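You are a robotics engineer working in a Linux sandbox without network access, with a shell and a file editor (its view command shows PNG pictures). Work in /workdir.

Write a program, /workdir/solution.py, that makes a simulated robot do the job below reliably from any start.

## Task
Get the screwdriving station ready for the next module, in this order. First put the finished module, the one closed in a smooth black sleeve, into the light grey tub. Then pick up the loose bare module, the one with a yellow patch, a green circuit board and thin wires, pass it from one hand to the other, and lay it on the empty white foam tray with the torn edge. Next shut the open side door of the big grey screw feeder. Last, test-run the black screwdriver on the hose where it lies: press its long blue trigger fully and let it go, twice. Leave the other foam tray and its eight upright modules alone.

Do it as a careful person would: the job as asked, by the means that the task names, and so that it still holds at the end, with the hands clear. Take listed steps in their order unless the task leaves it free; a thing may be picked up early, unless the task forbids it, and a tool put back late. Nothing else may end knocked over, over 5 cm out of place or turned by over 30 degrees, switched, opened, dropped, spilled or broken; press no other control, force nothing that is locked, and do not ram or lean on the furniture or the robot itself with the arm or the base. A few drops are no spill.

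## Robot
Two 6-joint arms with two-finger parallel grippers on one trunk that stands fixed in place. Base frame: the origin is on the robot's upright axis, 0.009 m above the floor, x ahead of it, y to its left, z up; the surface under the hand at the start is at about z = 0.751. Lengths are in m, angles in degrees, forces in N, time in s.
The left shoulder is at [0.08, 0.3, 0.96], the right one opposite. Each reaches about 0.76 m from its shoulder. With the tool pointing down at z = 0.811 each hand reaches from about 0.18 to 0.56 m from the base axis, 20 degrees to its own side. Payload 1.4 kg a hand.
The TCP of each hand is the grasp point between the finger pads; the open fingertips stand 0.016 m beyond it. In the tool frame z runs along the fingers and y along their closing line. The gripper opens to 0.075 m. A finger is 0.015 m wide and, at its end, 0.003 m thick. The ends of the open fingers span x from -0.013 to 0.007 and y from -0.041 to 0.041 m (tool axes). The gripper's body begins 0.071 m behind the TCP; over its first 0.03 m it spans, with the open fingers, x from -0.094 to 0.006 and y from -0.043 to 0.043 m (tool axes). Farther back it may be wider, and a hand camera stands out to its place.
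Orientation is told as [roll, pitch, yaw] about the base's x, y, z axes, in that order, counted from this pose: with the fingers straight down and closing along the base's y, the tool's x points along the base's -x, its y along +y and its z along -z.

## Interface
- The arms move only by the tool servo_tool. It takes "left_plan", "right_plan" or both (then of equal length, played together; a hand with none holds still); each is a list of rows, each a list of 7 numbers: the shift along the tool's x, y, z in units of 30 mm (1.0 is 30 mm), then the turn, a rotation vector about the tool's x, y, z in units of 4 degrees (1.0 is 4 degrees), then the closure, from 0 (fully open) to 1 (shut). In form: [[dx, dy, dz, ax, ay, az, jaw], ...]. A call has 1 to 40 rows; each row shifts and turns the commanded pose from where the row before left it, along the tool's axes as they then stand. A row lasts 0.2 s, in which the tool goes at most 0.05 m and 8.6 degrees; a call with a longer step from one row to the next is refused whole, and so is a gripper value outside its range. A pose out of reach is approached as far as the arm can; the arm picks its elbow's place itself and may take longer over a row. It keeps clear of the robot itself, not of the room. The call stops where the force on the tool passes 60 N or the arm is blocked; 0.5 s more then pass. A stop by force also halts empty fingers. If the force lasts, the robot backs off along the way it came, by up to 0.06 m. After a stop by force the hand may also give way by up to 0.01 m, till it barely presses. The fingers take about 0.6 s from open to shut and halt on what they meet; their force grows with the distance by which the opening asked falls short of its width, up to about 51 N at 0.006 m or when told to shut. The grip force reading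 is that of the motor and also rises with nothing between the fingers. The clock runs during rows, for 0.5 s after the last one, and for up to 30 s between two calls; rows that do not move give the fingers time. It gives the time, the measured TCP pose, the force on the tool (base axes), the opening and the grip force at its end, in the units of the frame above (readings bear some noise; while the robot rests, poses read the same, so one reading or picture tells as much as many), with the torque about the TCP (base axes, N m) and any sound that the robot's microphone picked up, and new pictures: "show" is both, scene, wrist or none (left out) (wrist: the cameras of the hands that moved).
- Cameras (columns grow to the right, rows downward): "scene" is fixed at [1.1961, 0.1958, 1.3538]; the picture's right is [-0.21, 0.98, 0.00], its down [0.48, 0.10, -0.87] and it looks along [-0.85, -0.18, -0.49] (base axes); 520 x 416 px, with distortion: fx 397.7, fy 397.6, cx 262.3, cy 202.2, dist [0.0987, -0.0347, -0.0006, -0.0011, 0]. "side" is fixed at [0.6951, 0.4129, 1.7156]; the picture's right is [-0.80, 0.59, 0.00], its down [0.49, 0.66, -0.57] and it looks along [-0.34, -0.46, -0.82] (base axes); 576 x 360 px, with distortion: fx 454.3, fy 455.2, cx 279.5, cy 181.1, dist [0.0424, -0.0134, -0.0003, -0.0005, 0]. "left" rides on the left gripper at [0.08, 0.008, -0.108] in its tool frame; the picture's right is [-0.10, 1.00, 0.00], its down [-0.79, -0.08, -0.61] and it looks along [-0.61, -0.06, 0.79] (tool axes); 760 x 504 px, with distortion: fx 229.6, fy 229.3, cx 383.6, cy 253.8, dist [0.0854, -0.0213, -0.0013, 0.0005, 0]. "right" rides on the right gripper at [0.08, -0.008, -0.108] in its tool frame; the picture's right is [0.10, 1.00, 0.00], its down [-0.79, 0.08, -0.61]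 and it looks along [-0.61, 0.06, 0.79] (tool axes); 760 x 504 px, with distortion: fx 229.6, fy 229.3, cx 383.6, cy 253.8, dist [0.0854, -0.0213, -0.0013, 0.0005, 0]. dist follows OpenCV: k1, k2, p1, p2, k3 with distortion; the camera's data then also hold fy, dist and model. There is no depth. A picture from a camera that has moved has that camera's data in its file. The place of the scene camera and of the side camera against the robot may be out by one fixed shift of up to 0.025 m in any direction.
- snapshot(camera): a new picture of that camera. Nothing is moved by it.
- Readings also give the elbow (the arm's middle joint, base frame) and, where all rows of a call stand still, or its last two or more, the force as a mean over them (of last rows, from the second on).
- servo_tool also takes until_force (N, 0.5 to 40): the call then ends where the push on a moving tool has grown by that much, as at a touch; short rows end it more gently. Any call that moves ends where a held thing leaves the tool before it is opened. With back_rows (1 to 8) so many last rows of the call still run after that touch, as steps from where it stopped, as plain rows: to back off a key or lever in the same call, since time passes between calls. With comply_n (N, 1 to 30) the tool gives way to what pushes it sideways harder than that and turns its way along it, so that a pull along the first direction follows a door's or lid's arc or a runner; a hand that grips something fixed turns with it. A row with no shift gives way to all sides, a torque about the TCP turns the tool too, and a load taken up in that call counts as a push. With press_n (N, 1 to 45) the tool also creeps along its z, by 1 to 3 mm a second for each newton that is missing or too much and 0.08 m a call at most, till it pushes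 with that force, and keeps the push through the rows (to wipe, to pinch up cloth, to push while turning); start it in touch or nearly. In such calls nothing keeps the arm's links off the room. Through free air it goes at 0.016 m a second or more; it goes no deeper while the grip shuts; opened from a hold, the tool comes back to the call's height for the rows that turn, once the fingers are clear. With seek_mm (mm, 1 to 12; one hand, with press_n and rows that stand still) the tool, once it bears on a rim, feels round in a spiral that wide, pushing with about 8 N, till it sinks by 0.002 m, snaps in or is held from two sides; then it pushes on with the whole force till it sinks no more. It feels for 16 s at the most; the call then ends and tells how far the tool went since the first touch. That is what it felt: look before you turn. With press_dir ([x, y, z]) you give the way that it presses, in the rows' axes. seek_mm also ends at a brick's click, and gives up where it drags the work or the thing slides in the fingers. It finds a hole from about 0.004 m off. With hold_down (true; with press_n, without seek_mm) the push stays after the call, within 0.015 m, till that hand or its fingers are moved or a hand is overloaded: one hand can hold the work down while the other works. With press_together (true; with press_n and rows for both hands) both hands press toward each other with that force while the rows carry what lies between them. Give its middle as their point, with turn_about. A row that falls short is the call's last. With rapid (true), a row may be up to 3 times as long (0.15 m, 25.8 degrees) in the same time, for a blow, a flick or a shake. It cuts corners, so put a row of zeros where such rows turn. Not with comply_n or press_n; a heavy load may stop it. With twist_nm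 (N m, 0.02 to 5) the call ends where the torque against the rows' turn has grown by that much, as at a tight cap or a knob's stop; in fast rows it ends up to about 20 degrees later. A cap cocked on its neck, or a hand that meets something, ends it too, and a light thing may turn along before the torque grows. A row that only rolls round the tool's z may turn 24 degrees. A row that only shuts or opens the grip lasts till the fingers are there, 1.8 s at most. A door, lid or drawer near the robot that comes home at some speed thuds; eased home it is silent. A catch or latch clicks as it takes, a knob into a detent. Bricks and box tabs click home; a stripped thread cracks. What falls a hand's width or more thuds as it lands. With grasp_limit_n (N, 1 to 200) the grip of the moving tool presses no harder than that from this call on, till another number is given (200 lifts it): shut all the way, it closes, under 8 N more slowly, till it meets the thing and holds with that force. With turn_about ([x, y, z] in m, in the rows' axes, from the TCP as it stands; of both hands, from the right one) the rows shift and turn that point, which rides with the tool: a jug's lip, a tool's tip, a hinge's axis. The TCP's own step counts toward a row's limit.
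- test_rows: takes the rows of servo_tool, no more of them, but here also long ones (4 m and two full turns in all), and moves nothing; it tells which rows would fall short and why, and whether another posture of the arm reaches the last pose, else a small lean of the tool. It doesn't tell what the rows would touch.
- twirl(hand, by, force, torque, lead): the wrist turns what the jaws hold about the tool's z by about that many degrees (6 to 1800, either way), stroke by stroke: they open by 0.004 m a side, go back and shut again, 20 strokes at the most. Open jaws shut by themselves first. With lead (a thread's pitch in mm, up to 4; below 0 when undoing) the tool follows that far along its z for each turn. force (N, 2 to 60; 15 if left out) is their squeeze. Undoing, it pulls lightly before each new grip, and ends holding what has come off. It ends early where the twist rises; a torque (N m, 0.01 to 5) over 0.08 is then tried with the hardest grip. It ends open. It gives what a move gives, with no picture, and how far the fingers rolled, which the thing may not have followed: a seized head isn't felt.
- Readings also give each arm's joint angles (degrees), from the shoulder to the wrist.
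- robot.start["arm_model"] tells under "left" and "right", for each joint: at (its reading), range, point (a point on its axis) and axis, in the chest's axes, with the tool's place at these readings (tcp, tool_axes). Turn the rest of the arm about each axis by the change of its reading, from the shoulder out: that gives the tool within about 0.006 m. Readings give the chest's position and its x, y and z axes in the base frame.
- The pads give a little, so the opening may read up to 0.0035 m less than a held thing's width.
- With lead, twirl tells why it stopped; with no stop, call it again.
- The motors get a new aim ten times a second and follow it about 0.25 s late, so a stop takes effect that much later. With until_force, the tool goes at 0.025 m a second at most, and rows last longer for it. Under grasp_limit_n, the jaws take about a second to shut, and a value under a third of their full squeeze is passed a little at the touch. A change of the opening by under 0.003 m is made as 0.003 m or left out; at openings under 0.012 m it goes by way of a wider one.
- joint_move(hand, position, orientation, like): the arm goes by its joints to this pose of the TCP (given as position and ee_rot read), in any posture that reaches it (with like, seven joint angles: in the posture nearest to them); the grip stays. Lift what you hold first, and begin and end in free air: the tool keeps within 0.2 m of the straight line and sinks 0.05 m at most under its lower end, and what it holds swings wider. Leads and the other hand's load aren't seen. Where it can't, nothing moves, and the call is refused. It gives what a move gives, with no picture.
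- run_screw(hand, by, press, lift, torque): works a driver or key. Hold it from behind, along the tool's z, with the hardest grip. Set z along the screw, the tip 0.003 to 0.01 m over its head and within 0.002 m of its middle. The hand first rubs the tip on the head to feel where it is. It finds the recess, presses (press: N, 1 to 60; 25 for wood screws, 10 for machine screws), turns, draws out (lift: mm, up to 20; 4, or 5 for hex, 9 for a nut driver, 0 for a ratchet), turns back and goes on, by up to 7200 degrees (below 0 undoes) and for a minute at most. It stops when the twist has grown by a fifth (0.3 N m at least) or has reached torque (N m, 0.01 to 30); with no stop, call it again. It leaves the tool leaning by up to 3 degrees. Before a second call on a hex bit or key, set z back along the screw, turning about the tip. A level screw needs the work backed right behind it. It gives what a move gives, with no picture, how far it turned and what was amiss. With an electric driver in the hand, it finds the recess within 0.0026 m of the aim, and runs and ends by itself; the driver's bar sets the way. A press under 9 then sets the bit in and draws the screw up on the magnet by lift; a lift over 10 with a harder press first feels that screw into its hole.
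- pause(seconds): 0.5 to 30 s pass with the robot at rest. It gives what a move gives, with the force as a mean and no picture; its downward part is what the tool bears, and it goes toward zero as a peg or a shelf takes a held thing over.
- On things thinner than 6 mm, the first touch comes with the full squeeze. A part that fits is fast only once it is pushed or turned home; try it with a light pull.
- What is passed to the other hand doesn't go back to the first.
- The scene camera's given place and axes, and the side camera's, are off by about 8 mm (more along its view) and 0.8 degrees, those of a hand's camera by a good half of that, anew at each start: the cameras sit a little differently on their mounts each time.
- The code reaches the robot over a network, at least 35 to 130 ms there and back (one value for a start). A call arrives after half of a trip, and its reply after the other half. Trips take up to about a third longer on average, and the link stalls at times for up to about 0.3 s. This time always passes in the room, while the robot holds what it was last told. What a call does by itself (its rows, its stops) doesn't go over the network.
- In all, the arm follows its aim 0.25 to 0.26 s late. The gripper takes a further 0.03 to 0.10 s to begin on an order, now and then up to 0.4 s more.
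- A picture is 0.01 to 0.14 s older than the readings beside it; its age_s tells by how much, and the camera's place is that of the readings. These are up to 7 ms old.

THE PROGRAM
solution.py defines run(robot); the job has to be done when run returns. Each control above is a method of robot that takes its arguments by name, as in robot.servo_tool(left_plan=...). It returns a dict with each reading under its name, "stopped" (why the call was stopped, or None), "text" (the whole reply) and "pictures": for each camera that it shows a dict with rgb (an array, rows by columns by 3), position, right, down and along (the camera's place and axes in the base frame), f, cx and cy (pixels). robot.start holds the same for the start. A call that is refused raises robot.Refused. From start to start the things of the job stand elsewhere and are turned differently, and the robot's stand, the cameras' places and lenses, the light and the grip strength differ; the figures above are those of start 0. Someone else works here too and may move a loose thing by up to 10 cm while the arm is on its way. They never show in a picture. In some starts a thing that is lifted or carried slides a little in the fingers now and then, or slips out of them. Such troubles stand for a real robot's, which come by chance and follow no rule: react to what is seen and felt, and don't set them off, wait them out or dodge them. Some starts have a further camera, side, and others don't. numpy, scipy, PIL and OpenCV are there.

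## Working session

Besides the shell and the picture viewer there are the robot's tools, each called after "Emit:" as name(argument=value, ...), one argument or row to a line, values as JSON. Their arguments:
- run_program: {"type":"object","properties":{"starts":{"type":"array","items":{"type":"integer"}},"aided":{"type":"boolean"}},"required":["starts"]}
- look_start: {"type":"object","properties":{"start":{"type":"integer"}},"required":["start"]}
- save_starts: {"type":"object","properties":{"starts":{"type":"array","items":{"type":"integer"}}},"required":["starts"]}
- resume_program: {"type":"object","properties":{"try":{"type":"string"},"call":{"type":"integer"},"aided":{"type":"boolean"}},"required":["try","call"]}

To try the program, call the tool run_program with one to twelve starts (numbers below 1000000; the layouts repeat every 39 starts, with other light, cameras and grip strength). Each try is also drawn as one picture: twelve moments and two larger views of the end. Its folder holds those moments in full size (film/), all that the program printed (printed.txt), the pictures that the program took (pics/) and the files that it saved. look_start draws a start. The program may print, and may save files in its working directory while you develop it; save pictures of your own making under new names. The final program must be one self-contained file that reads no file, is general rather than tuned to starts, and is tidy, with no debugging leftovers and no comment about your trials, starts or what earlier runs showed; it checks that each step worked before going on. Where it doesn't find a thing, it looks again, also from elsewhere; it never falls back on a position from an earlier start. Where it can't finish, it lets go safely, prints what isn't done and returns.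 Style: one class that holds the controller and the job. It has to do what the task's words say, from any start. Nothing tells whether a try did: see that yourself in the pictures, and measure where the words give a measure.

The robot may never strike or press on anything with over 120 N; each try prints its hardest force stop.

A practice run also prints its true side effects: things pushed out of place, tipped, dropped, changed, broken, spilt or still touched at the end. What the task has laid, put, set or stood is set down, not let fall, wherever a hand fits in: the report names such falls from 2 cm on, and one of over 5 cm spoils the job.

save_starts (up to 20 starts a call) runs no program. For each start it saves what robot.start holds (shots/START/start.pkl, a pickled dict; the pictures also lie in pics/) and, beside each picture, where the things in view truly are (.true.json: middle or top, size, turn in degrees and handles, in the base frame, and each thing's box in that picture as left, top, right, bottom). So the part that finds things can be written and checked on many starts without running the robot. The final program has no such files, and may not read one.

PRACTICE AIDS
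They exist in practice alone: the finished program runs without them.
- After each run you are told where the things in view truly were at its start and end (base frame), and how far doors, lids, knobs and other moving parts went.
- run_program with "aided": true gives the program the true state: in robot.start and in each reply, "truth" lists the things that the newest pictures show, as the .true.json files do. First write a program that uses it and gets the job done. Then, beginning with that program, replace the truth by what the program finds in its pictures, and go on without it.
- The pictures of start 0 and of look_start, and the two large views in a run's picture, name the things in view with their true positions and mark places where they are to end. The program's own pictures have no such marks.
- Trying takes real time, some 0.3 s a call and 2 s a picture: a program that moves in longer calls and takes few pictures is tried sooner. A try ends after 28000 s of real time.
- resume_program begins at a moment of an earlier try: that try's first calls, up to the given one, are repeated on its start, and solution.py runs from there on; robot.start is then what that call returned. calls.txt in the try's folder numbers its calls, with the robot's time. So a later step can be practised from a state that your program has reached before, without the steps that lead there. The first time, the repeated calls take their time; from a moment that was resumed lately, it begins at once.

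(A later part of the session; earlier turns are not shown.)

```bash
cd /workdir; cat > tab.py <<'E'
import pickle,json,glob,numpy as np,os
def truth(n):
    T={}
    for f in glob.glob(f'shots/{n}/pics/*.true.json'):
        for t in json.load(open(f))['things']: T[t['name']]=t
    return T
if __name__=='__main__':
  names=set()
  for n in range(40):
    T=truth(n); names|=set(T)
    s=pickle.load(open(f'shots/{n}/start.pkl','rb'))
    def f(k):
        t=T.get(k)
        return '-' if t is None else '(%.3f %.3f %4d t%d)'%(t['centre'][0],t['centre'][1],t['yaw'],t['tilt'])
    d=T['separator door']; tr=T['screwdriver trigger']
    print(n,'S',f('sleeved module'),'T',f('pass tub'),'E',f('electronics module'),'F',f('torn foam tray'),'z',T['pass tub']['foot_top_z'][0], len(s['pictures']))
  for n in range(40):
    T=truth(n)
    s=pickle.load(open(f'shots/{n}/start.pkl','rb'))
    d=T['separator door']; tr=T['screwdriver trigger']
    print(n,'FD',f('screw feeder'),'door',d['pivot'],d['now'],'SD',f('auto-feed screwdriver'),tr['handles'],s['left_position'],s['right_position'])
  for n in range(40):
    T=truth(n)
    s=pickle.load(open(f'shots/{n}/start.pkl','rb'))
    print(n,[T[k]['size'] for k in ['sleeved module','pass tub','electronics module','torn foam tray','screw feeder','auto-feed screwdriver']], s['pictures']['scene']['position'])
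  print(names)
E
python3 tab.py; python3 -c "
import cv2,scipy,numpy,PIL;print(cv2.__version__,scipy.__version__,numpy.__version__,PIL.__version__)
import pkgutil;print([m.name for m in pkgutil.iter_modules() if 'site-packages' in str(m.module_finder)])"; which gcc g++ cc
```

```text
0 S (0.335 -0.041  -65 t0) T (0.429 0.191 -103 t0) E (0.298 0.088   80 t0) F (0.722 0.014   85 t0) z 0.751 4
1 S (0.339 -0.131  -66 t0) T (0.397 0.166   99 t0) E (0.336 0.046  109 t0) F (0.619 0.021  151 t0) z 0.766 4
2 S (0.483 -0.072  -20 t0) T (0.293 0.131  162 t0) E (0.343 -0.021  115 t0) F (0.539 0.148   20 t0) z 0.769 4
3 S (0.356 -0.103  -61 t0) T (0.373 0.246   95 t0) E (0.447 0.105  139 t0) F (0.685 0.033   93 t0) z 0.767 4
4 S (0.425 -0.183  -61 t0) T (0.625 0.095 -157 t0) E (0.459 -0.074  150 t0) F (0.704 -0.127  -95 t0) z 0.768 4
5 S (0.394 -0.175  -60 t0) T (0.559 0.185    3 t0) E (0.333 0.064    2 t0) F (0.656 -0.048  -10 t0) z 0.762 4
6 S (0.437 -0.017  -61 t0) T (0.479 0.243  100 t0) E (0.320 0.088 -147 t0) F (0.675 0.124  -58 t0) z 0.759 4
7 S (0.337 -0.123  -62 t0) T (0.445 0.222  165 t0) E (0.226 0.012  104 t0) F (0.621 0.050 -159 t0) z 0.763 4
8 S (0.347 -0.113  -58 t0) T (0.381 0.233   33 t0) E (0.448 0.013 -167 t0) F (0.684 0.060   73 t0) z 0.766 4
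9 S (0.353 -0.140  -60 t0) T (0.498 0.175   14 t0) E (0.257 0.082  125 t0) F (0.669 0.000   36 t0) z 0.766 4
10 S (0.530 -0.074  -14 t0) T (0.438 0.268  -52 t0) E (0.463 -0.024   64 t0) F (0.733 0.276   63 t0) z 0.754 4
11 S (0.451 0.128  -22 t0) T (0.445 0.386  -31 t0) E (0.488 0.237   32 t0) F (0.668 0.490   -5 t0) z 0.768 4
12 S (0.333 -0.191  -64 t0) T (0.534 0.099  -95 t0) E (0.275 -0.109  -16 t0) F (0.702 -0.065  120 t0) z 0.764 4
13 S (0.328 -0.193  -66 t0) T (0.402 -0.016  -75 t0) E (0.264 -0.033 -124 t0) F (0.604 -0.068    9 t0) z 0.76 4
14 S (0.323 -0.172  -59 t0) T (0.321 0.170    4 t0) E (0.290 -0.064  -13 t0) F (0.712 -0.112  -66 t0) z 0.768 4
15 S (0.409 -0.120  -58 t0) T (0.401 0.196 -174 t0) E (0.526 0.014 -158 t0) F (0.761 0.069   48 t0) z 0.758 4
16 S (0.352 -0.131  -63 t0) T (0.538 0.168  -10 t0) E (0.351 0.083  116 t0) F (0.758 -0.078  113 t0) z 0.757 4
17 S (0.380 -0.187  -64 t0) T (0.398 -0.013  173 t0) E (0.289 -0.126 -165 t0) F (0.692 0.001 -157 t0) z 0.763 4
18 S (0.385 -0.067  -53 t0) T (0.390 0.267  -24 t0) E (0.267 0.110  117 t0) F (0.663 0.154 -128 t0) z 0.766 4
19 S (0.357 0.093  -62 t0) T (0.474 0.246   66 t0) E (0.365 0.322   71 t0) F (0.761 0.174  125 t0) z 0.753 4
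20 S (0.415 -0.139  -64 t0) T (0.506 0.115  101 t0) E (0.297 0.008  117 t0) F (0.697 -0.099  -98 t0) z 0.763 4
21 S (0.420 -0.070  -55 t0) T (0.445 0.313  -68 t0) E (0.262 0.078 -165 t0) F (0.745 0.139   91 t0) z 0.769 4
22 S (0.316 0.046  -66 t0) T (0.480 0.314   76 t0) E (0.435 0.143 -136 t0) F (0.729 0.129  -49 t0) z 0.768 4
23 S (0.416 -0.110  -55 t0) T (0.513 0.253  -48 t0) E (0.356 -0.036   19 t0) F (0.711 0.090  -63 t0) z 0.759 4
24 S (0.335 -0.152  -58 t0) T (0.495 0.119  -96 t0) E (0.333 -0.017 -154 t0) F (0.684 0.038  -58 t0) z 0.764 4
25 S (0.350 -0.199  -64 t0) T (0.472 -0.097  161 t0) E (0.344 -0.075  161 t0) F (0.631 -0.158  -98 t0) z 0.753 4
26 S (0.361 -0.068  -59 t0) T (0.464 0.275   92 t0) E (0.428 0.141  -45 t0) F (0.692 0.097  -69 t0) z 0.754 4
27 S (0.347 -0.108  -60 t0) T (0.358 0.245 -121 t0) E (0.262 -0.023  -93 t0) F (0.626 -0.049  -94 t0) z 0.768 4
28 S (0.414 -0.055  -62 t0) T (0.393 0.165  -50 t0) E (0.384 0.035  168 t0) F (0.694 -0.004  -96 t0) z 0.753 4
29 S (0.506 -0.057  -20 t0) T (0.491 0.076  -55 t0) E (0.378 -0.037   -9 t0) F (0.680 0.282  -41 t0) z 0.757 4
30 S (0.348 -0.153  -64 t0) T (0.464 -0.019   79 t0) E (0.262 -0.036  -94 t0) F (0.628 -0.009  -76 t0) z 0.752 4
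31 S (0.381 0.238  -13 t0) T (0.207 0.547 -105 t0) E (0.285 0.314   25 t0) F (0.495 0.593  -13 t0) z 0.766 4
32 S (0.437 -0.132  -55 t0) T (0.623 0.204  -66 t0) E (0.290 0.077  166 t0) F (0.710 0.012  -80 t0) z 0.767 4
33 S (0.346 -0.124  -64 t0) T (0.436 0.123  171 t0) E (0.396 -0.042  170 t0) F (0.673 -0.006 -111 t0) z 0.758 4
34 S (0.340 -0.141  -54 t0) T (0.416 0.205  -82 t0) E (0.291 0.068  -36 t0) F (0.596 0.036  114 t0) z 0.757 4
35 S (0.534 -0.003  -18 t0) T (0.387 0.362  -95 t0) E (0.541 0.203  -17 t0) F (0.762 0.351 -124 t0) z 0.759 4
36 S (0.384 -0.076  -57 t0) T (0.530 0.167 -109 t0) E (0.367 0.063  153 t0) F (0.658 0.001  -90 t0) z 0.768 4
37 S (0.417 -0.082  -53 t0) T (0.423 0.158   98 t0) E (0.529 0.026 -110 t0) F (0.667 0.128   93 t0) z 0.768 4
38 S (0.369 -0.101  -54 t0) T (0.340 0.196  -55 t0) E (0.326 0.027   86 t0) F (0.690 0.077 -157 t0) z 0.767 4
39 S (0.335 -0.041  -65 t0) T (0.429 0.191 -103 t0) E (0.298 0.088   80 t0) F (0.722 0.014   85 t0) z 0.751 4
0 FD (0.676 -0.320 -178 t0) door [0.651, -0.196, 0.916] 40.0 SD (0.455 -0.162 -145 t1) [[0.427, -0.197, 0.795]] [0.3969, 0.2999, 0.8851] [0.3085, -0.2974, 0.8852]
1 FD (0.672 -0.421 -180 t0) door [0.65, -0.296, 0.931] 36.6 SD (0.456 -0.256 -146 t1) [[0.427, -0.291, 0.811]] [0.393, 0.3003, 0.8902] [0.3065, -0.2977, 0.8845]
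2 FD - door [0.817, 0.04, 0.934] 45.6 SD (0.654 -0.073 -100 t1) [[0.659, -0.118, 0.813]] [0.3965, 0.2996, 0.8847] [0.3946, -0.2964, 0.8841]
3 FD (0.713 -0.361 -175 t0) door [0.68, -0.239, 0.932] 40.0 SD (0.483 -0.216 -141 t1) [[0.457, -0.253, 0.811]] [0.3964, 0.2995, 0.8851] [0.306, -0.3002, 0.8843]
4 FD (0.782 -0.442 -175 t0) door [0.75, -0.319, 0.933] 48.1 SD (0.552 -0.296 -141 t1) [[0.527, -0.333, 0.812]] [0.3996, 0.3029, 0.8854] [0.397, -0.2995, 0.8841]
5 FD (0.757 -0.427 -173 t0) door [0.722, -0.305, 0.927] 40.0 SD (0.524 -0.287 -140 t1) [[0.499, -0.325, 0.806]] [0.3977, 0.2994, 0.8851] [0.3972, -0.2995, 0.884]
6 FD (0.793 -0.276 -175 t0) door [0.761, -0.153, 0.924] 33.0 SD (0.564 -0.131 -141 t1) [[0.538, -0.168, 0.803]] [0.393, 0.3009, 0.8901] [0.3969, -0.3001, 0.8853]
7 FD (0.692 -0.384 -175 t0) door [0.661, -0.262, 0.928] 43.3 SD (0.463 -0.238 -142 t1) [[0.437, -0.275, 0.807]] [0.3969, 0.2977, 0.8853] [0.3058, -0.3022, 0.8845]
8 FD (0.720 -0.350 -171 t0) door [0.68, -0.23, 0.931] 43.7 SD (0.482 -0.219 -138 t1) [[0.458, -0.258, 0.811]] [0.3923, 0.2994, 0.8876] [0.3058, -0.3022, 0.8842]
9 FD (0.715 -0.393 -174 t0) door [0.681, -0.271, 0.931] 40.0 SD (0.483 -0.252 -140 t1) [[0.458, -0.289, 0.81]] [0.3976, 0.2976, 0.8855] [0.306, -0.2982, 0.8842]
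10 FD - door [0.851, 0.071, 0.919] 40.0 SD (0.700 -0.058  -94 t1) [[0.71, -0.102, 0.798]] [0.3987, 0.2995, 0.8852] [0.397, -0.3027, 0.8841]
11 FD - door [0.789, 0.228, 0.933] 44.6 SD (0.622 0.121 -102 t1) [[0.625, 0.076, 0.813]] [0.3972, 0.2996, 0.8851] [0.3981, -0.2973, 0.8839]
12 FD (0.677 -0.469 -177 t0) door [0.651, -0.345, 0.929] 40.0 SD (0.455 -0.312 -144 t1) [[0.427, -0.348, 0.809]] [0.398, 0.2981, 0.8841] [0.3071, -0.298, 0.8847]
13 FD (0.663 -0.479 -179 t0) door [0.64, -0.354, 0.925] 45.4 SD (0.445 -0.316 -146 t1) [[0.417, -0.351, 0.805]] [0.3994, 0.3029, 0.8848] [0.3052, -0.2991, 0.8843]
14 FD - door [0.652, -0.295, 0.933] 33.6 SD (0.454 -0.280 -139 t1) [[0.43, -0.318, 0.813]] [0.3974, 0.3026, 0.8858] [0.3065, -0.2975, 0.8846]
15 FD (0.782 -0.356 -171 t0) door [0.742, -0.236, 0.923] 34.8 SD (0.544 -0.226 -138 t1) [[0.521, -0.265, 0.802]] [0.3992, 0.3023, 0.8874] [0.3977, -0.3034, 0.8843]
16 FD (0.702 -0.399 -176 t0) door [0.673, -0.276, 0.922] 40.0 SD (0.476 -0.248 -143 t1) [[0.45, -0.284, 0.802]] [0.3984, 0.3029, 0.8857] [0.3053, -0.2982, 0.8843]
17 FD (0.724 -0.463 -177 t0) door [0.698, -0.339, 0.928] 47.0 SD (0.502 -0.307 -144 t1) [[0.474, -0.343, 0.807]] [0.3964, 0.3012, 0.8848] [0.3964, -0.3028, 0.884]
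18 FD (0.774 -0.274 -167 t0) door [0.725, -0.157, 0.931] 44.0 SD (0.527 -0.162 -133 t1) [[0.507, -0.202, 0.811]] [0.3978, 0.2997, 0.8855] [0.3964, -0.2993, 0.8844]
19 FD (0.712 -0.167 -175 t0) door [0.68, -0.045, 0.918] 42.2 SD (0.483 -0.021 -142 t1) [[0.457, -0.058, 0.797]] [0.3972, 0.3006, 0.8853] [0.3958, -0.3027, 0.884]
20 FD (0.758 -0.418 -178 t0) door [0.733, -0.294, 0.928] 45.0 SD (0.537 -0.260 -144 t1) [[0.509, -0.296, 0.808]] [0.3968, 0.3014, 0.8859] [0.3981, -0.3033, 0.8843]
21 FD (0.804 -0.288 -168 t0) door [0.758, -0.17, 0.934] 36.9 SD (0.559 -0.169 -135 t1) [[0.538, -0.209, 0.813]] [0.397, 0.2993, 0.8866] [0.3968, -0.3005, 0.8853]
22 FD (0.652 -0.240 -179 t0) door [0.629, -0.115, 0.933] 34.0 SD (0.434 -0.077 -146 t1) [[0.406, -0.112, 0.813]] [0.3972, 0.2975, 0.8857] [0.3063, -0.3002, 0.8844]
23 FD (0.799 -0.327 -168 t0) door [0.753, -0.209, 0.924] 35.0 SD (0.555 -0.208 -135 t1) [[0.533, -0.248, 0.803]] [0.3977, 0.2997, 0.8854] [0.3975, -0.3005, 0.8842]
24 FD - door [0.668, -0.267, 0.929] 33.0 SD (0.469 -0.257 -138 t1) [[0.446, -0.296, 0.809]] [0.3976, 0.2996, 0.8858] [0.3065, -0.3025, 0.8844]
25 FD (0.693 -0.476 -177 t0) door [0.667, -0.352, 0.918] 40.0 SD (0.471 -0.319 -144 t1) [[0.444, -0.355, 0.798]] [0.3978, 0.3001, 0.8855] [0.3929, -0.3009, 0.8845]
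26 FD (0.726 -0.314 -173 t0) door [0.69, -0.193, 0.919] 48.1 SD (0.492 -0.177 -139 t1) [[0.467, -0.215, 0.799]] [0.3992, 0.2999, 0.886] [0.307, -0.3002, 0.8846]
27 FD (0.708 -0.362 -174 t0) door [0.674, -0.24, 0.933] 40.0 SD (0.476 -0.220 -140 t1) [[0.451, -0.258, 0.812]] [0.3966, 0.3001, 0.8852] [0.305, -0.2976, 0.8844]
28 FD (0.767 -0.319 -175 t0) door [0.737, -0.196, 0.918] 36.4 SD (0.540 -0.171 -142 t1) [[0.513, -0.207, 0.798]] [0.397, 0.2981, 0.8853] [0.394, -0.3029, 0.8842]
29 FD - door [0.84, 0.052, 0.922] 33.0 SD (0.676 -0.060 -100 t1) [[0.681, -0.105, 0.802]] [0.3982, 0.3012, 0.8853] [0.3969, -0.3029, 0.884]
30 FD - door [0.666, -0.304, 0.917] 35.9 SD (0.470 -0.272 -144 t1) [[0.442, -0.308, 0.796]] [0.396, 0.2973, 0.8884] [0.3044, -0.298, 0.8842]
31 FD (0.812 0.332 -126 t0) door [0.699, 0.389, 0.931] 40.0 SD (0.551 0.257  -93 t1) [[0.562, 0.213, 0.81]] [0.3975, 0.3019, 0.8859] [0.3972, -0.2998, 0.8845]
32 FD (0.821 -0.350 -168 t0) door [0.775, -0.232, 0.932] 33.9 SD (0.576 -0.231 -135 t1) [[0.555, -0.271, 0.812]] [0.3964, 0.2999, 0.8866] [0.3935, -0.3009, 0.8842]
33 FD (0.692 -0.399 -177 t0) door [0.665, -0.275, 0.923] 40.0 SD (0.469 -0.244 -144 t1) [[0.441, -0.28, 0.802]] [0.3977, 0.3019, 0.887] [0.3058, -0.3014, 0.8844]
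34 FD - door [0.679, -0.236, 0.922] 40.0 SD (0.480 -0.238 -134 t1) [[0.459, -0.278, 0.801]] [0.3976, 0.2992, 0.885] [0.3057, -0.2977, 0.8842]
35 FD - door [0.863, 0.122, 0.924] 40.0 SD (0.705 0.003  -98 t1) [[0.712, -0.042, 0.803]] [0.3968, 0.3003, 0.8854] [0.3961, -0.303, 0.8842]
36 FD (0.760 -0.307 -170 t0) door [0.719, -0.188, 0.933] 40.0 SD (0.520 -0.180 -137 t1) [[0.497, -0.219, 0.812]] [0.394, 0.3003, 0.8865] [0.3964, -0.3009, 0.8844]
37 FD (0.806 -0.290 -167 t0) door [0.757, -0.173, 0.933] 43.6 SD (0.559 -0.177 -133 t1) [[0.538, -0.218, 0.813]] [0.3974, 0.2968, 0.8863] [0.3945, -0.2998, 0.8852]
38 FD (0.757 -0.312 -167 t0) door [0.709, -0.195, 0.932] 33.9 SD (0.510 -0.198 -134 t1) [[0.49, -0.238, 0.811]] [0.399, 0.3011, 0.8853] [0.3975, -0.3033, 0.8841]
39 FD (0.676 -0.320 -178 t0) door [0.651, -0.196, 0.916] 40.0 SD (0.455 -0.162 -145 t1) [[0.427, -0.197, 0.795]] [0.3965, 0.3027, 0.8848] [0.3081, -0.302, 0.8844]
0 [[0.045, 0.034, 0.017], [0.126, 0.087, 0.037], [0.062, 0.035, 0.018], [0.134, 0.144, 0.014], [0.355, 0.249, 0.3], [0.33, 0.088, 0.044]] [1.1961 0.1958 1.3538]
1 [[0.044, 0.033, 0.016], [0.134, 0.087, 0.033], [0.062, 0.035, 0.018], [0.134, 0.144, 0.014], [0.355, 0.249, 0.3], [0.33, 0.088, 0.044]] [1.091  0.338  1.2986]
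4.12.0 1.16.1 2.3.5 12.3.0
['OpenGL', 'PIL', 'absl', 'etils', 'fsspec', 'glfw', 'importlib_resources', 'mujoco', 'numpy', 'scipy', 'typing_extensions', 'zipp']Traceback (most recent call last):
  File "/workdir/tab.py", line 25, in <module>
    print(n,[T[k]['size'] for k in ['sleeved module','pass tub','electronics module','torn foam tray','screw feeder','auto-feed screwdriver']], s['pictures']['scene']['position'])
             ~^^^
KeyError: 'screw feeder'
which: no gcc in (/usr/local/sbin:/usr/local/bin:/usr/sbin:/usr/bin:/sbin:/bin)
which: no g++ in (/usr/local/sbin:/usr/local/bin:/usr/sbin:/usr/bin:/sbin:/bin)
which: no cc in (/usr/local/sbin:/usr/local/bin:/usr/sbin:/usr/bin:/sbin:/bin)
```

```bash
cd /workdir; mkdir -p v; cat > m1.py <<'E'
import pickle,cv2,numpy as np
from tab import truth
for n in range(40):
    T=truth(n)
    s=pickle.load(open(f'shots/{n}/start.pkl','rb'))
    p=s['pictures']
    print(n,[T[k]['size'] for k in ['sleeved module','pass tub','electronics module','torn foam tray'] if k in T], p['scene']['position'],p['scene']['along'],p['scene']['f'],p['scene']['rgb'].shape,p['side']['position'],p['left']['f'], [k for k in T if k not in truth(0)])
for g in range(4):
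    ims=[]
    for n in range(g*12,g*12+12):
        if n<40:
            s=pickle.load(open(f'shots/{n}/start.pkl','rb'))
            im=s['pictures']['scene']['rgb'][:,:,::-1].copy()
            cv2.putText(im,str(n),(5,25),0,0.9,(0,255,255),2)
        else: im=np.zeros((416,520,3),np.uint8)
        ims.append(im)
    cv2.imwrite(f'v/scene{g}.png',np.vstack([np.hstack(ims[i*4:i*4+4]) for i in range(3)]))
E
python3 m1.py
```

```text
0 [[0.045, 0.034, 0.017], [0.126, 0.087, 0.037], [0.062, 0.035, 0.018], [0.134, 0.144, 0.014]] [1.1961 0.1958 1.3538] [-0.853  -0.1803 -0.4898] 397.7 (416, 520, 3) [0.6951 0.4129 1.7156] 229.6 []
1 [[0.044, 0.033, 0.016], [0.134, 0.087, 0.033], [0.062, 0.035, 0.018], [0.134, 0.144, 0.014]] [1.091  0.338  1.2986] [-0.8225 -0.4294 -0.3729] 425.4 (416, 520, 3) [0.954  0.4623 1.9463] 229.6 []
2 [[0.045, 0.034, 0.017], [0.119, 0.093, 0.034], [0.062, 0.035, 0.018], [0.134, 0.144, 0.014]] [-0.6313 -1.5166  1.8424] [ 0.4943  0.7762 -0.3915] 563.2 (416, 520, 3) [0.9208 0.2448 1.6381] 229.6 ['reject tub']
3 [[0.047, 0.035, 0.018], [0.126, 0.088, 0.035], [0.062, 0.035, 0.018], [0.134, 0.144, 0.014]] [1.2089 0.1015 1.3228] [-0.8921 -0.1156 -0.4368] 391.1 (416, 520, 3) [ 0.6753 -0.4539  1.6857] 229.6 []
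4 [[0.046, 0.035, 0.017], [0.128, 0.097, 0.037], [0.062, 0.035, 0.018], [0.134, 0.144, 0.014]] [0.7912 0.7437 1.2108] [-0.2376 -0.941  -0.2411] 486.3 (416, 520, 3) [0.3839 0.5515 1.6469] 229.6 ['module holder', 'manual feed button', 'change bit button']
5 [[0.043, 0.033, 0.016], [0.123, 0.093, 0.034], [0.062, 0.035, 0.018], [0.134, 0.144, 0.014]] [1.2099 0.8217 1.2928] [-0.6412 -0.7263 -0.2478] 563.2 (416, 520, 3) [ 0.953  -0.2197  1.6396] 229.6 ['module holder']
6 [[0.046, 0.034, 0.017], [0.13, 0.098, 0.036], [0.062, 0.035, 0.018], [0.134, 0.144, 0.014]] [1.2148 0.2523 1.2468] [-0.9022 -0.2632 -0.3416] 381.0 (416, 520, 3) [1.091  0.3467 1.9491] 229.6 []
7 [[0.045, 0.034, 0.017], [0.13, 0.089, 0.035], [0.062, 0.035, 0.018], [0.134, 0.144, 0.014]] [1.302  0.6923 1.2834] [-0.7761 -0.5814 -0.2442] 563.2 (416, 520, 3) [ 0.9835 -0.1923  1.5728] 229.6 []
8 [[0.044, 0.033, 0.016], [0.119, 0.097, 0.033], [0.062, 0.035, 0.018], [0.134, 0.144, 0.014]] [0.507  1.9789 1.7292] [ 0.0058 -0.9385 -0.3451] 563.2 (416, 520, 3) [1.0453 0.0282 1.6172] 229.6 []
9 [[0.043, 0.033, 0.016], [0.116, 0.093, 0.036], [0.062, 0.035, 0.018], [0.134, 0.144, 0.014]] [0.9973 0.5483 1.3376] [-0.5978 -0.7052 -0.3813] 474.3 (416, 520, 3) [1.149  0.2146 1.9662] 229.6 ['module holder']
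10 [[0.044, 0.033, 0.016], [0.123, 0.093, 0.035], [0.062, 0.035, 0.018], [0.134, 0.144, 0.014]] [0.745  0.9382 1.2147] [-0.2672 -0.9246 -0.2716] 450.8 (416, 520, 3) [ 0.3584 -0.4755  1.6709] 229.6 ['reject tub']
11 [[0.044, 0.033, 0.017], [0.12, 0.087, 0.034], [0.062, 0.035, 0.018], [0.134, 0.144, 0.014]] [0.8315 1.0432 1.1992] [-0.3682 -0.8918 -0.2629] 412.0 (416, 520, 3) [1.109  0.6129 1.6244] 229.6 ['manual feed button', 'change bit button']
12 [[0.044, 0.033, 0.016], [0.133, 0.096, 0.032], [0.062, 0.035, 0.018], [0.134, 0.144, 0.014]] [1.1521 0.4472 1.1672] [-0.8033 -0.5626 -0.1954] 475.1 (416, 520, 3) [0.9804 0.0118 1.7115] 229.6 ['module holder']
13 [[0.046, 0.035, 0.017], [0.115, 0.09, 0.032], [0.062, 0.035, 0.018], [0.134, 0.144, 0.014]] [1.1478 0.0871 1.3316] [-0.8862 -0.164  -0.4332] 421.8 (416, 520, 3) [1.0234 0.7715 1.6032] 229.6 ['module holder']
14 [[0.046, 0.035, 0.017], [0.133, 0.096, 0.033], [0.062, 0.035, 0.018], [0.134, 0.144, 0.014]] [1.2794 0.2761 1.1739] [-0.9132 -0.3509 -0.2074] 453.1 (416, 520, 3) [0.7211 0.4578 1.7475] 229.6 ['module holder', 'reject tub']
15 [[0.044, 0.033, 0.016], [0.116, 0.093, 0.036], [0.062, 0.035, 0.018], [0.134, 0.144, 0.014]] [1.2173 0.4355 1.2262] [-0.8238 -0.4784 -0.3043] 413.5 (416, 520, 3) [1.1263 0.5544 1.9009] 229.6 []
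16 [[0.045, 0.034, 0.017], [0.132, 0.095, 0.032], [0.062, 0.035, 0.018], [0.134, 0.144, 0.014]] [1.5486 0.4679 1.4541] [-0.8394 -0.3846 -0.3842] 563.2 (416, 520, 3) [1.0044 0.0602 1.7471] 229.6 ['module holder']
17 [[0.044, 0.033, 0.017], [0.124, 0.087, 0.032], [0.062, 0.035, 0.018], [0.134, 0.144, 0.014]] [0.7824 1.0853 1.224 ] [-0.2734 -0.9443 -0.1829] 563.2 (416, 520, 3) [0.5685 0.4422 1.7015] 229.6 ['module holder']
18 [[0.046, 0.035, 0.017], [0.126, 0.085, 0.033], [0.062, 0.035, 0.018], [0.134, 0.144, 0.014]] [1.0533 0.5708 1.1895] [-0.7394 -0.6257 -0.2485] 408.3 (416, 520, 3) [0.9868 0.0874 1.6634] 229.6 []
19 [[0.046, 0.035, 0.017], [0.125, 0.088, 0.032], [0.062, 0.035, 0.018], [0.134, 0.144, 0.014]] [0.952  0.7093 1.2822] [-0.5268 -0.7612 -0.3782] 412.4 (416, 520, 3) [1.2135 0.6123 1.8031] 229.6 []
20 [[0.043, 0.033, 0.016], [0.13, 0.088, 0.032], [0.062, 0.035, 0.018], [0.134, 0.144, 0.014]] [0.6879 0.1696 1.8224] [-0.2672 -0.2856 -0.9203] 540.5 (416, 520, 3) [1.3003 0.0448 1.8861] 229.6 []
21 [[0.044, 0.033, 0.016], [0.117, 0.093, 0.035], [0.062, 0.035, 0.018], [0.134, 0.144, 0.014]] [1.39   0.7556 1.3583] [-0.767  -0.5583 -0.3162] 563.2 (416, 520, 3) [0.9101 0.4148 1.6636] 229.6 []
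22 [[0.045, 0.034, 0.017], [0.134, 0.098, 0.036], [0.062, 0.035, 0.018], [0.134, 0.144, 0.014]] [0.1152 0.8321 1.1738] [ 0.3085 -0.9207 -0.2392] 431.3 (416, 520, 3) [1.0833 0.0329 1.6249] 229.6 []
23 [[0.045, 0.034, 0.017], [0.116, 0.086, 0.035], [0.062, 0.035, 0.018], [0.134, 0.144, 0.014]] [1.1739 0.4187 1.2497] [-0.8118 -0.4782 -0.3351] 405.1 (416, 520, 3) [ 1.213  -0.0054  1.9559] 229.6 []
24 [[0.046, 0.035, 0.017], [0.127, 0.088, 0.035], [0.062, 0.035, 0.018], [0.134, 0.144, 0.014]] [1.0657 0.4657 1.3552] [-0.723  -0.5375 -0.4339] 433.2 (416, 520, 3) [ 1.2472 -0.0595  1.9154] 229.6 ['module holder', 'reject tub']
25 [[0.045, 0.034, 0.017], [0.116, 0.097, 0.032], [0.062, 0.035, 0.018], [0.134, 0.144, 0.014]] [0.9283 0.5971 1.2615] [-0.5272 -0.806  -0.2692] 553.7 (416, 520, 3) [1.1422 0.1276 1.9609] 229.6 ['manual feed button']
26 [[0.046, 0.034, 0.017], [0.127, 0.087, 0.034], [0.062, 0.035, 0.018], [0.134, 0.144, 0.014]] [1.2334 0.1692 1.269 ] [-0.9106 -0.1484 -0.3857] 378.3 (416, 520, 3) [1.0427 0.5696 1.8917] 229.6 []
27 [[0.044, 0.033, 0.017], [0.116, 0.09, 0.036], [0.062, 0.035, 0.018], [0.134, 0.144, 0.014]] [0.9164 0.6456 1.1712] [-0.6184 -0.7652 -0.1791] 489.7 (416, 520, 3) [-0.3899  1.1105  1.848 ] 229.6 ['module holder']
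28 [[0.046, 0.034, 0.017], [0.129, 0.09, 0.035], [0.062, 0.035, 0.018], [0.134, 0.144, 0.014]] [1.1258 0.3841 1.3028] [-0.8017 -0.4492 -0.3943] 430.5 (416, 520, 3) [ 0.9321 -0.088   1.6908] 229.6 []
29 [[0.046, 0.034, 0.017], [0.119, 0.089, 0.034], [0.062, 0.035, 0.018], [0.134, 0.144, 0.014]] [1.1011 0.5935 1.3378] [-0.6561 -0.5878 -0.4734] 384.0 (416, 520, 3) [ 0.2177 -0.4031  1.6449] 229.6 ['reject tub']
30 [[0.046, 0.034, 0.017], [0.118, 0.085, 0.032], [0.062, 0.035, 0.018], [0.134, 0.144, 0.014]] [1.4013 0.4931 1.3818] [-0.8309 -0.4387 -0.3423] 563.2 (416, 520, 3) [0.4019 0.4934 1.6616] 229.6 ['module holder']
31 [[0.044, 0.033, 0.016], [0.119, 0.088, 0.032], [0.062, 0.035, 0.018], [0.134, 0.144, 0.014]] [-0.0045  1.145   1.303 ] [ 0.3848 -0.8563 -0.3444] 467.3 (416, 520, 3) [0.2207 1.7662 1.9197] 229.6 ['manual feed button', 'change bit button']
32 [[0.044, 0.033, 0.017], [0.123, 0.095, 0.036], [0.062, 0.035, 0.018], [0.134, 0.144, 0.014]] [1.234  0.312  1.1659] [-0.8993 -0.3846 -0.2083] 404.0 (416, 520, 3) [1.0588 0.4996 1.9294] 229.6 ['module holder']
33 [[0.045, 0.034, 0.017], [0.131, 0.085, 0.033], [0.062, 0.035, 0.018], [0.134, 0.144, 0.014]] [1.1657 0.2183 1.364 ] [-0.8392 -0.2605 -0.4774] 418.4 (416, 520, 3) [1.3797 0.8461 1.9741] 229.6 []
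34 [[0.046, 0.035, 0.017], [0.12, 0.091, 0.036], [0.062, 0.035, 0.018], [0.134, 0.144, 0.014]] [1.0556 0.3678 1.315 ] [-0.7866 -0.4594 -0.4125] 421.0 (416, 520, 3) [ 1.0631 -0.1024  1.9714] 229.6 ['module holder', 'reject tub']
35 [[0.044, 0.033, 0.017], [0.123, 0.09, 0.033], [0.062, 0.035, 0.018], [0.134, 0.144, 0.014]] [0.9356 0.9126 1.3914] [-0.425  -0.7691 -0.4774] 438.4 (416, 520, 3) [1.164  0.5511 2.0522] 229.6 []
36 [[0.044, 0.033, 0.016], [0.121, 0.096, 0.033], [0.062, 0.035, 0.018], [0.134, 0.144, 0.014]] [1.0129 0.5581 1.1901] [-0.7012 -0.6809 -0.2115] 452.9 (416, 520, 3) [ 1.0282 -0.1225  1.5859] 229.6 ['manual feed button']
37 [[0.044, 0.034, 0.017], [0.132, 0.088, 0.036], [0.062, 0.035, 0.018], [0.134, 0.144, 0.014]] [ 1.2074 -0.0912  1.3239] [-0.8924  0.1148 -0.4364] 402.2 (416, 520, 3) [1.6444 0.1671 2.035 ] 229.6 []
38 [[0.044, 0.033, 0.017], [0.127, 0.098, 0.036], [0.062, 0.035, 0.018], [0.134, 0.144, 0.014]] [1.1778 0.353  1.2489] [-0.8571 -0.3943 -0.3315] 395.4 (416, 520, 3) [1.3224 0.0966 1.8334] 229.6 []
39 [[0.045, 0.034, 0.017], [0.126, 0.087, 0.037], [0.062, 0.035, 0.018], [0.134, 0.144, 0.014]] [1.1414 0.3905 1.2918] [-0.814  -0.4294 -0.3911] 415.7 (416, 520, 3) [ 1.0015 -0.0451  1.6583] 229.6 []
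```

View /workdir/v/scene0.png

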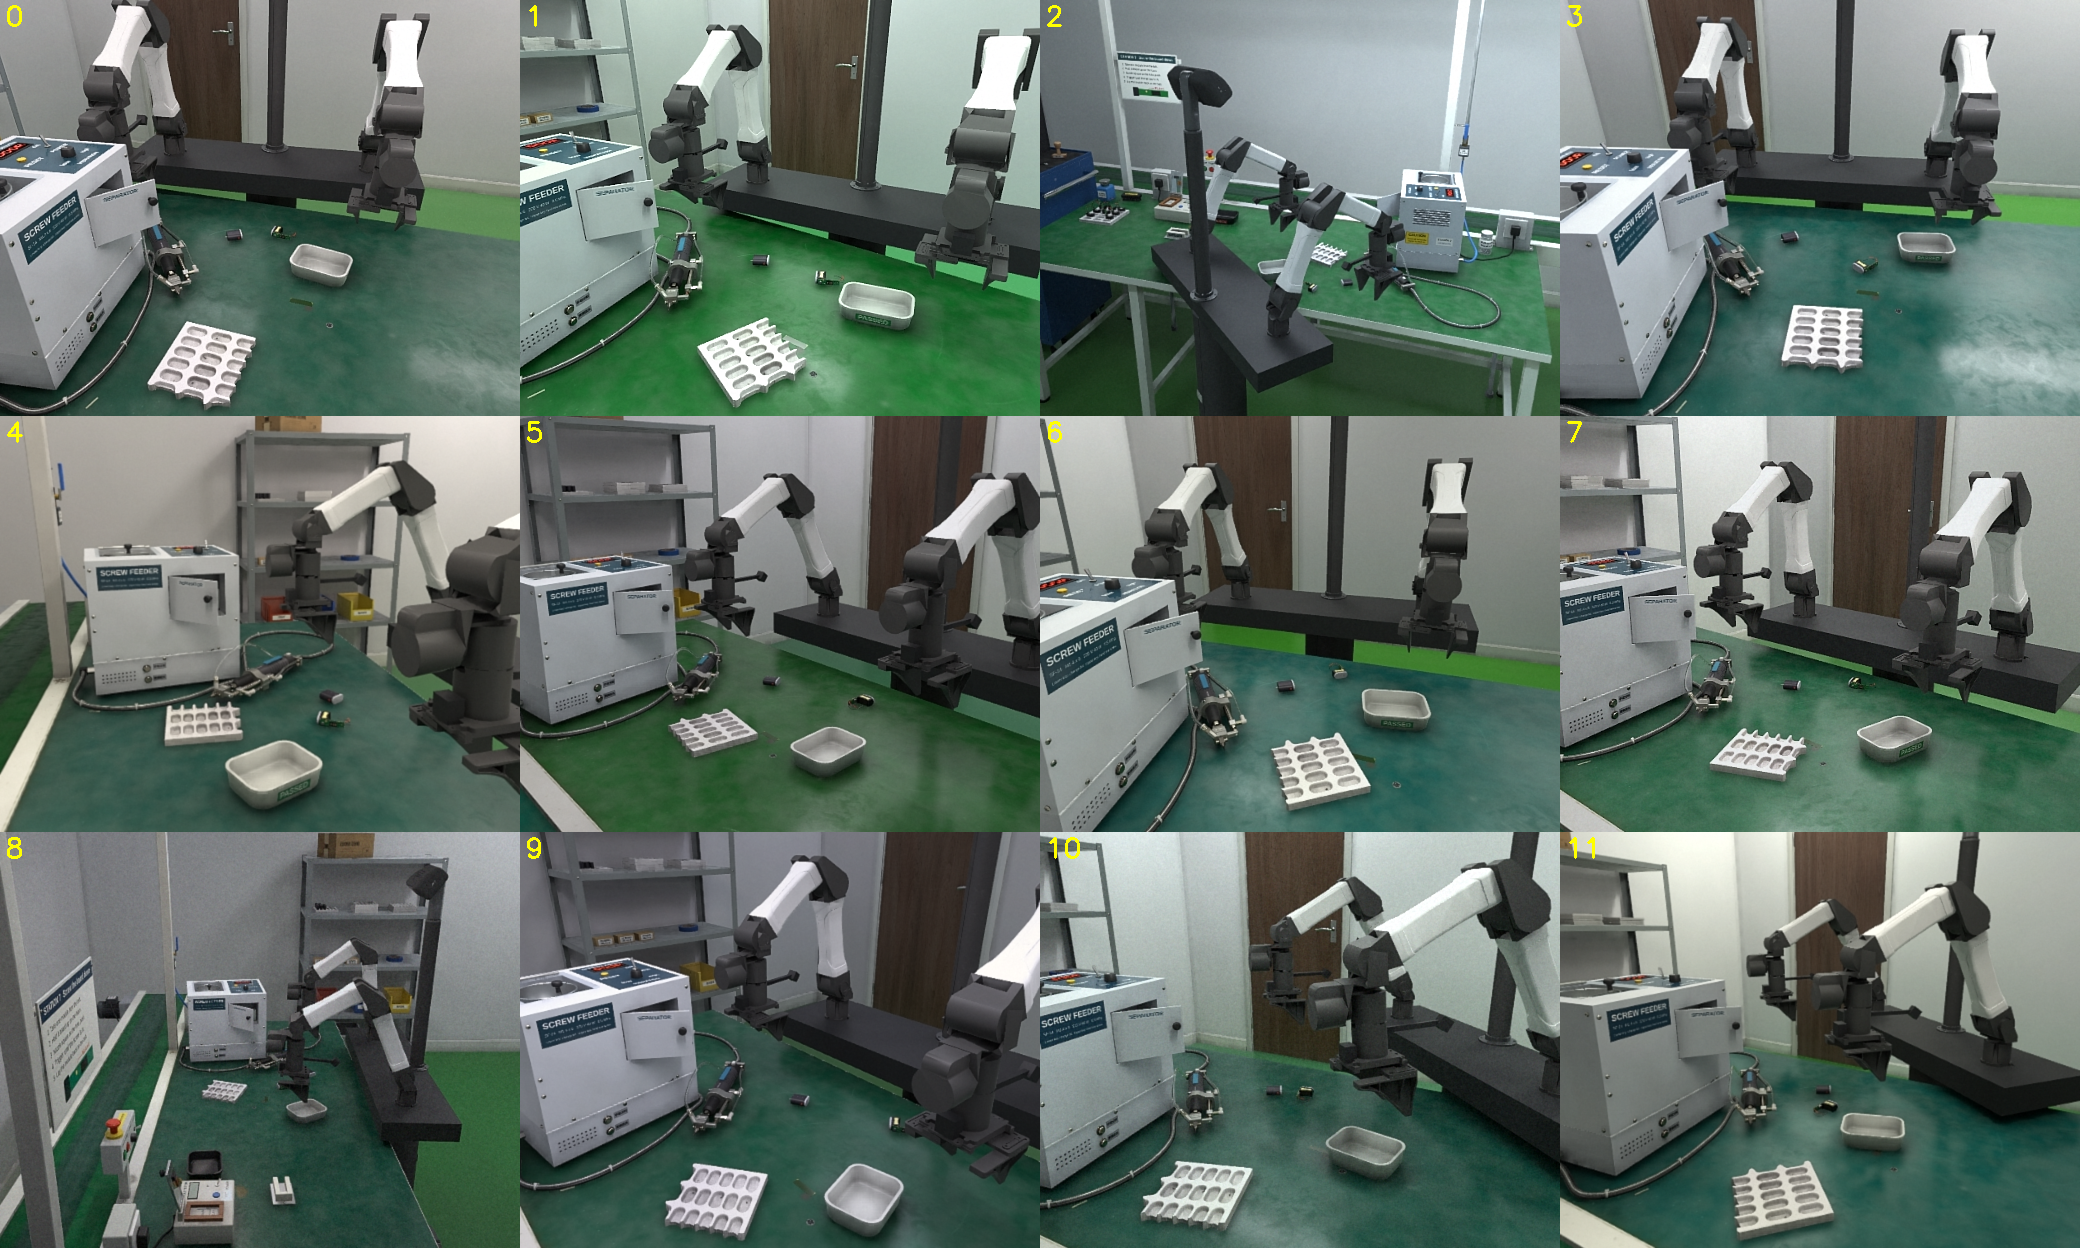

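```bash
cd /workdir; cat > m2.py <<'E'
import pickle,cv2,numpy as np
def mont(cam,ns,cols,name,sc=1):
    ims=[]
    for n in ns:
        s=pickle.load(open(f'shots/{n}/start.pkl','rb'))
        im=s['pictures'][cam]['rgb'][:,:,::-1].copy()
        im=cv2.resize(im,None,fx=sc,fy=sc,interpolation=cv2.INTER_CUBIC)
        cv2.putText(im,str(n),(5,25),0,0.9,(0,255,255),2)
        ims.append(im)
    cv2.imwrite(name,np.vstack([np.hstack(ims[i*cols:i*cols+cols]) for i in range(len(ims)//cols)]))
mont('side',[0,2,4,10,11,19,25,31,35],3,'v/side.png')
mont('right',[2,10,20,35],2,'v/right.png',1.3)
E
python3 m2.py
```

```text
(no output)
```

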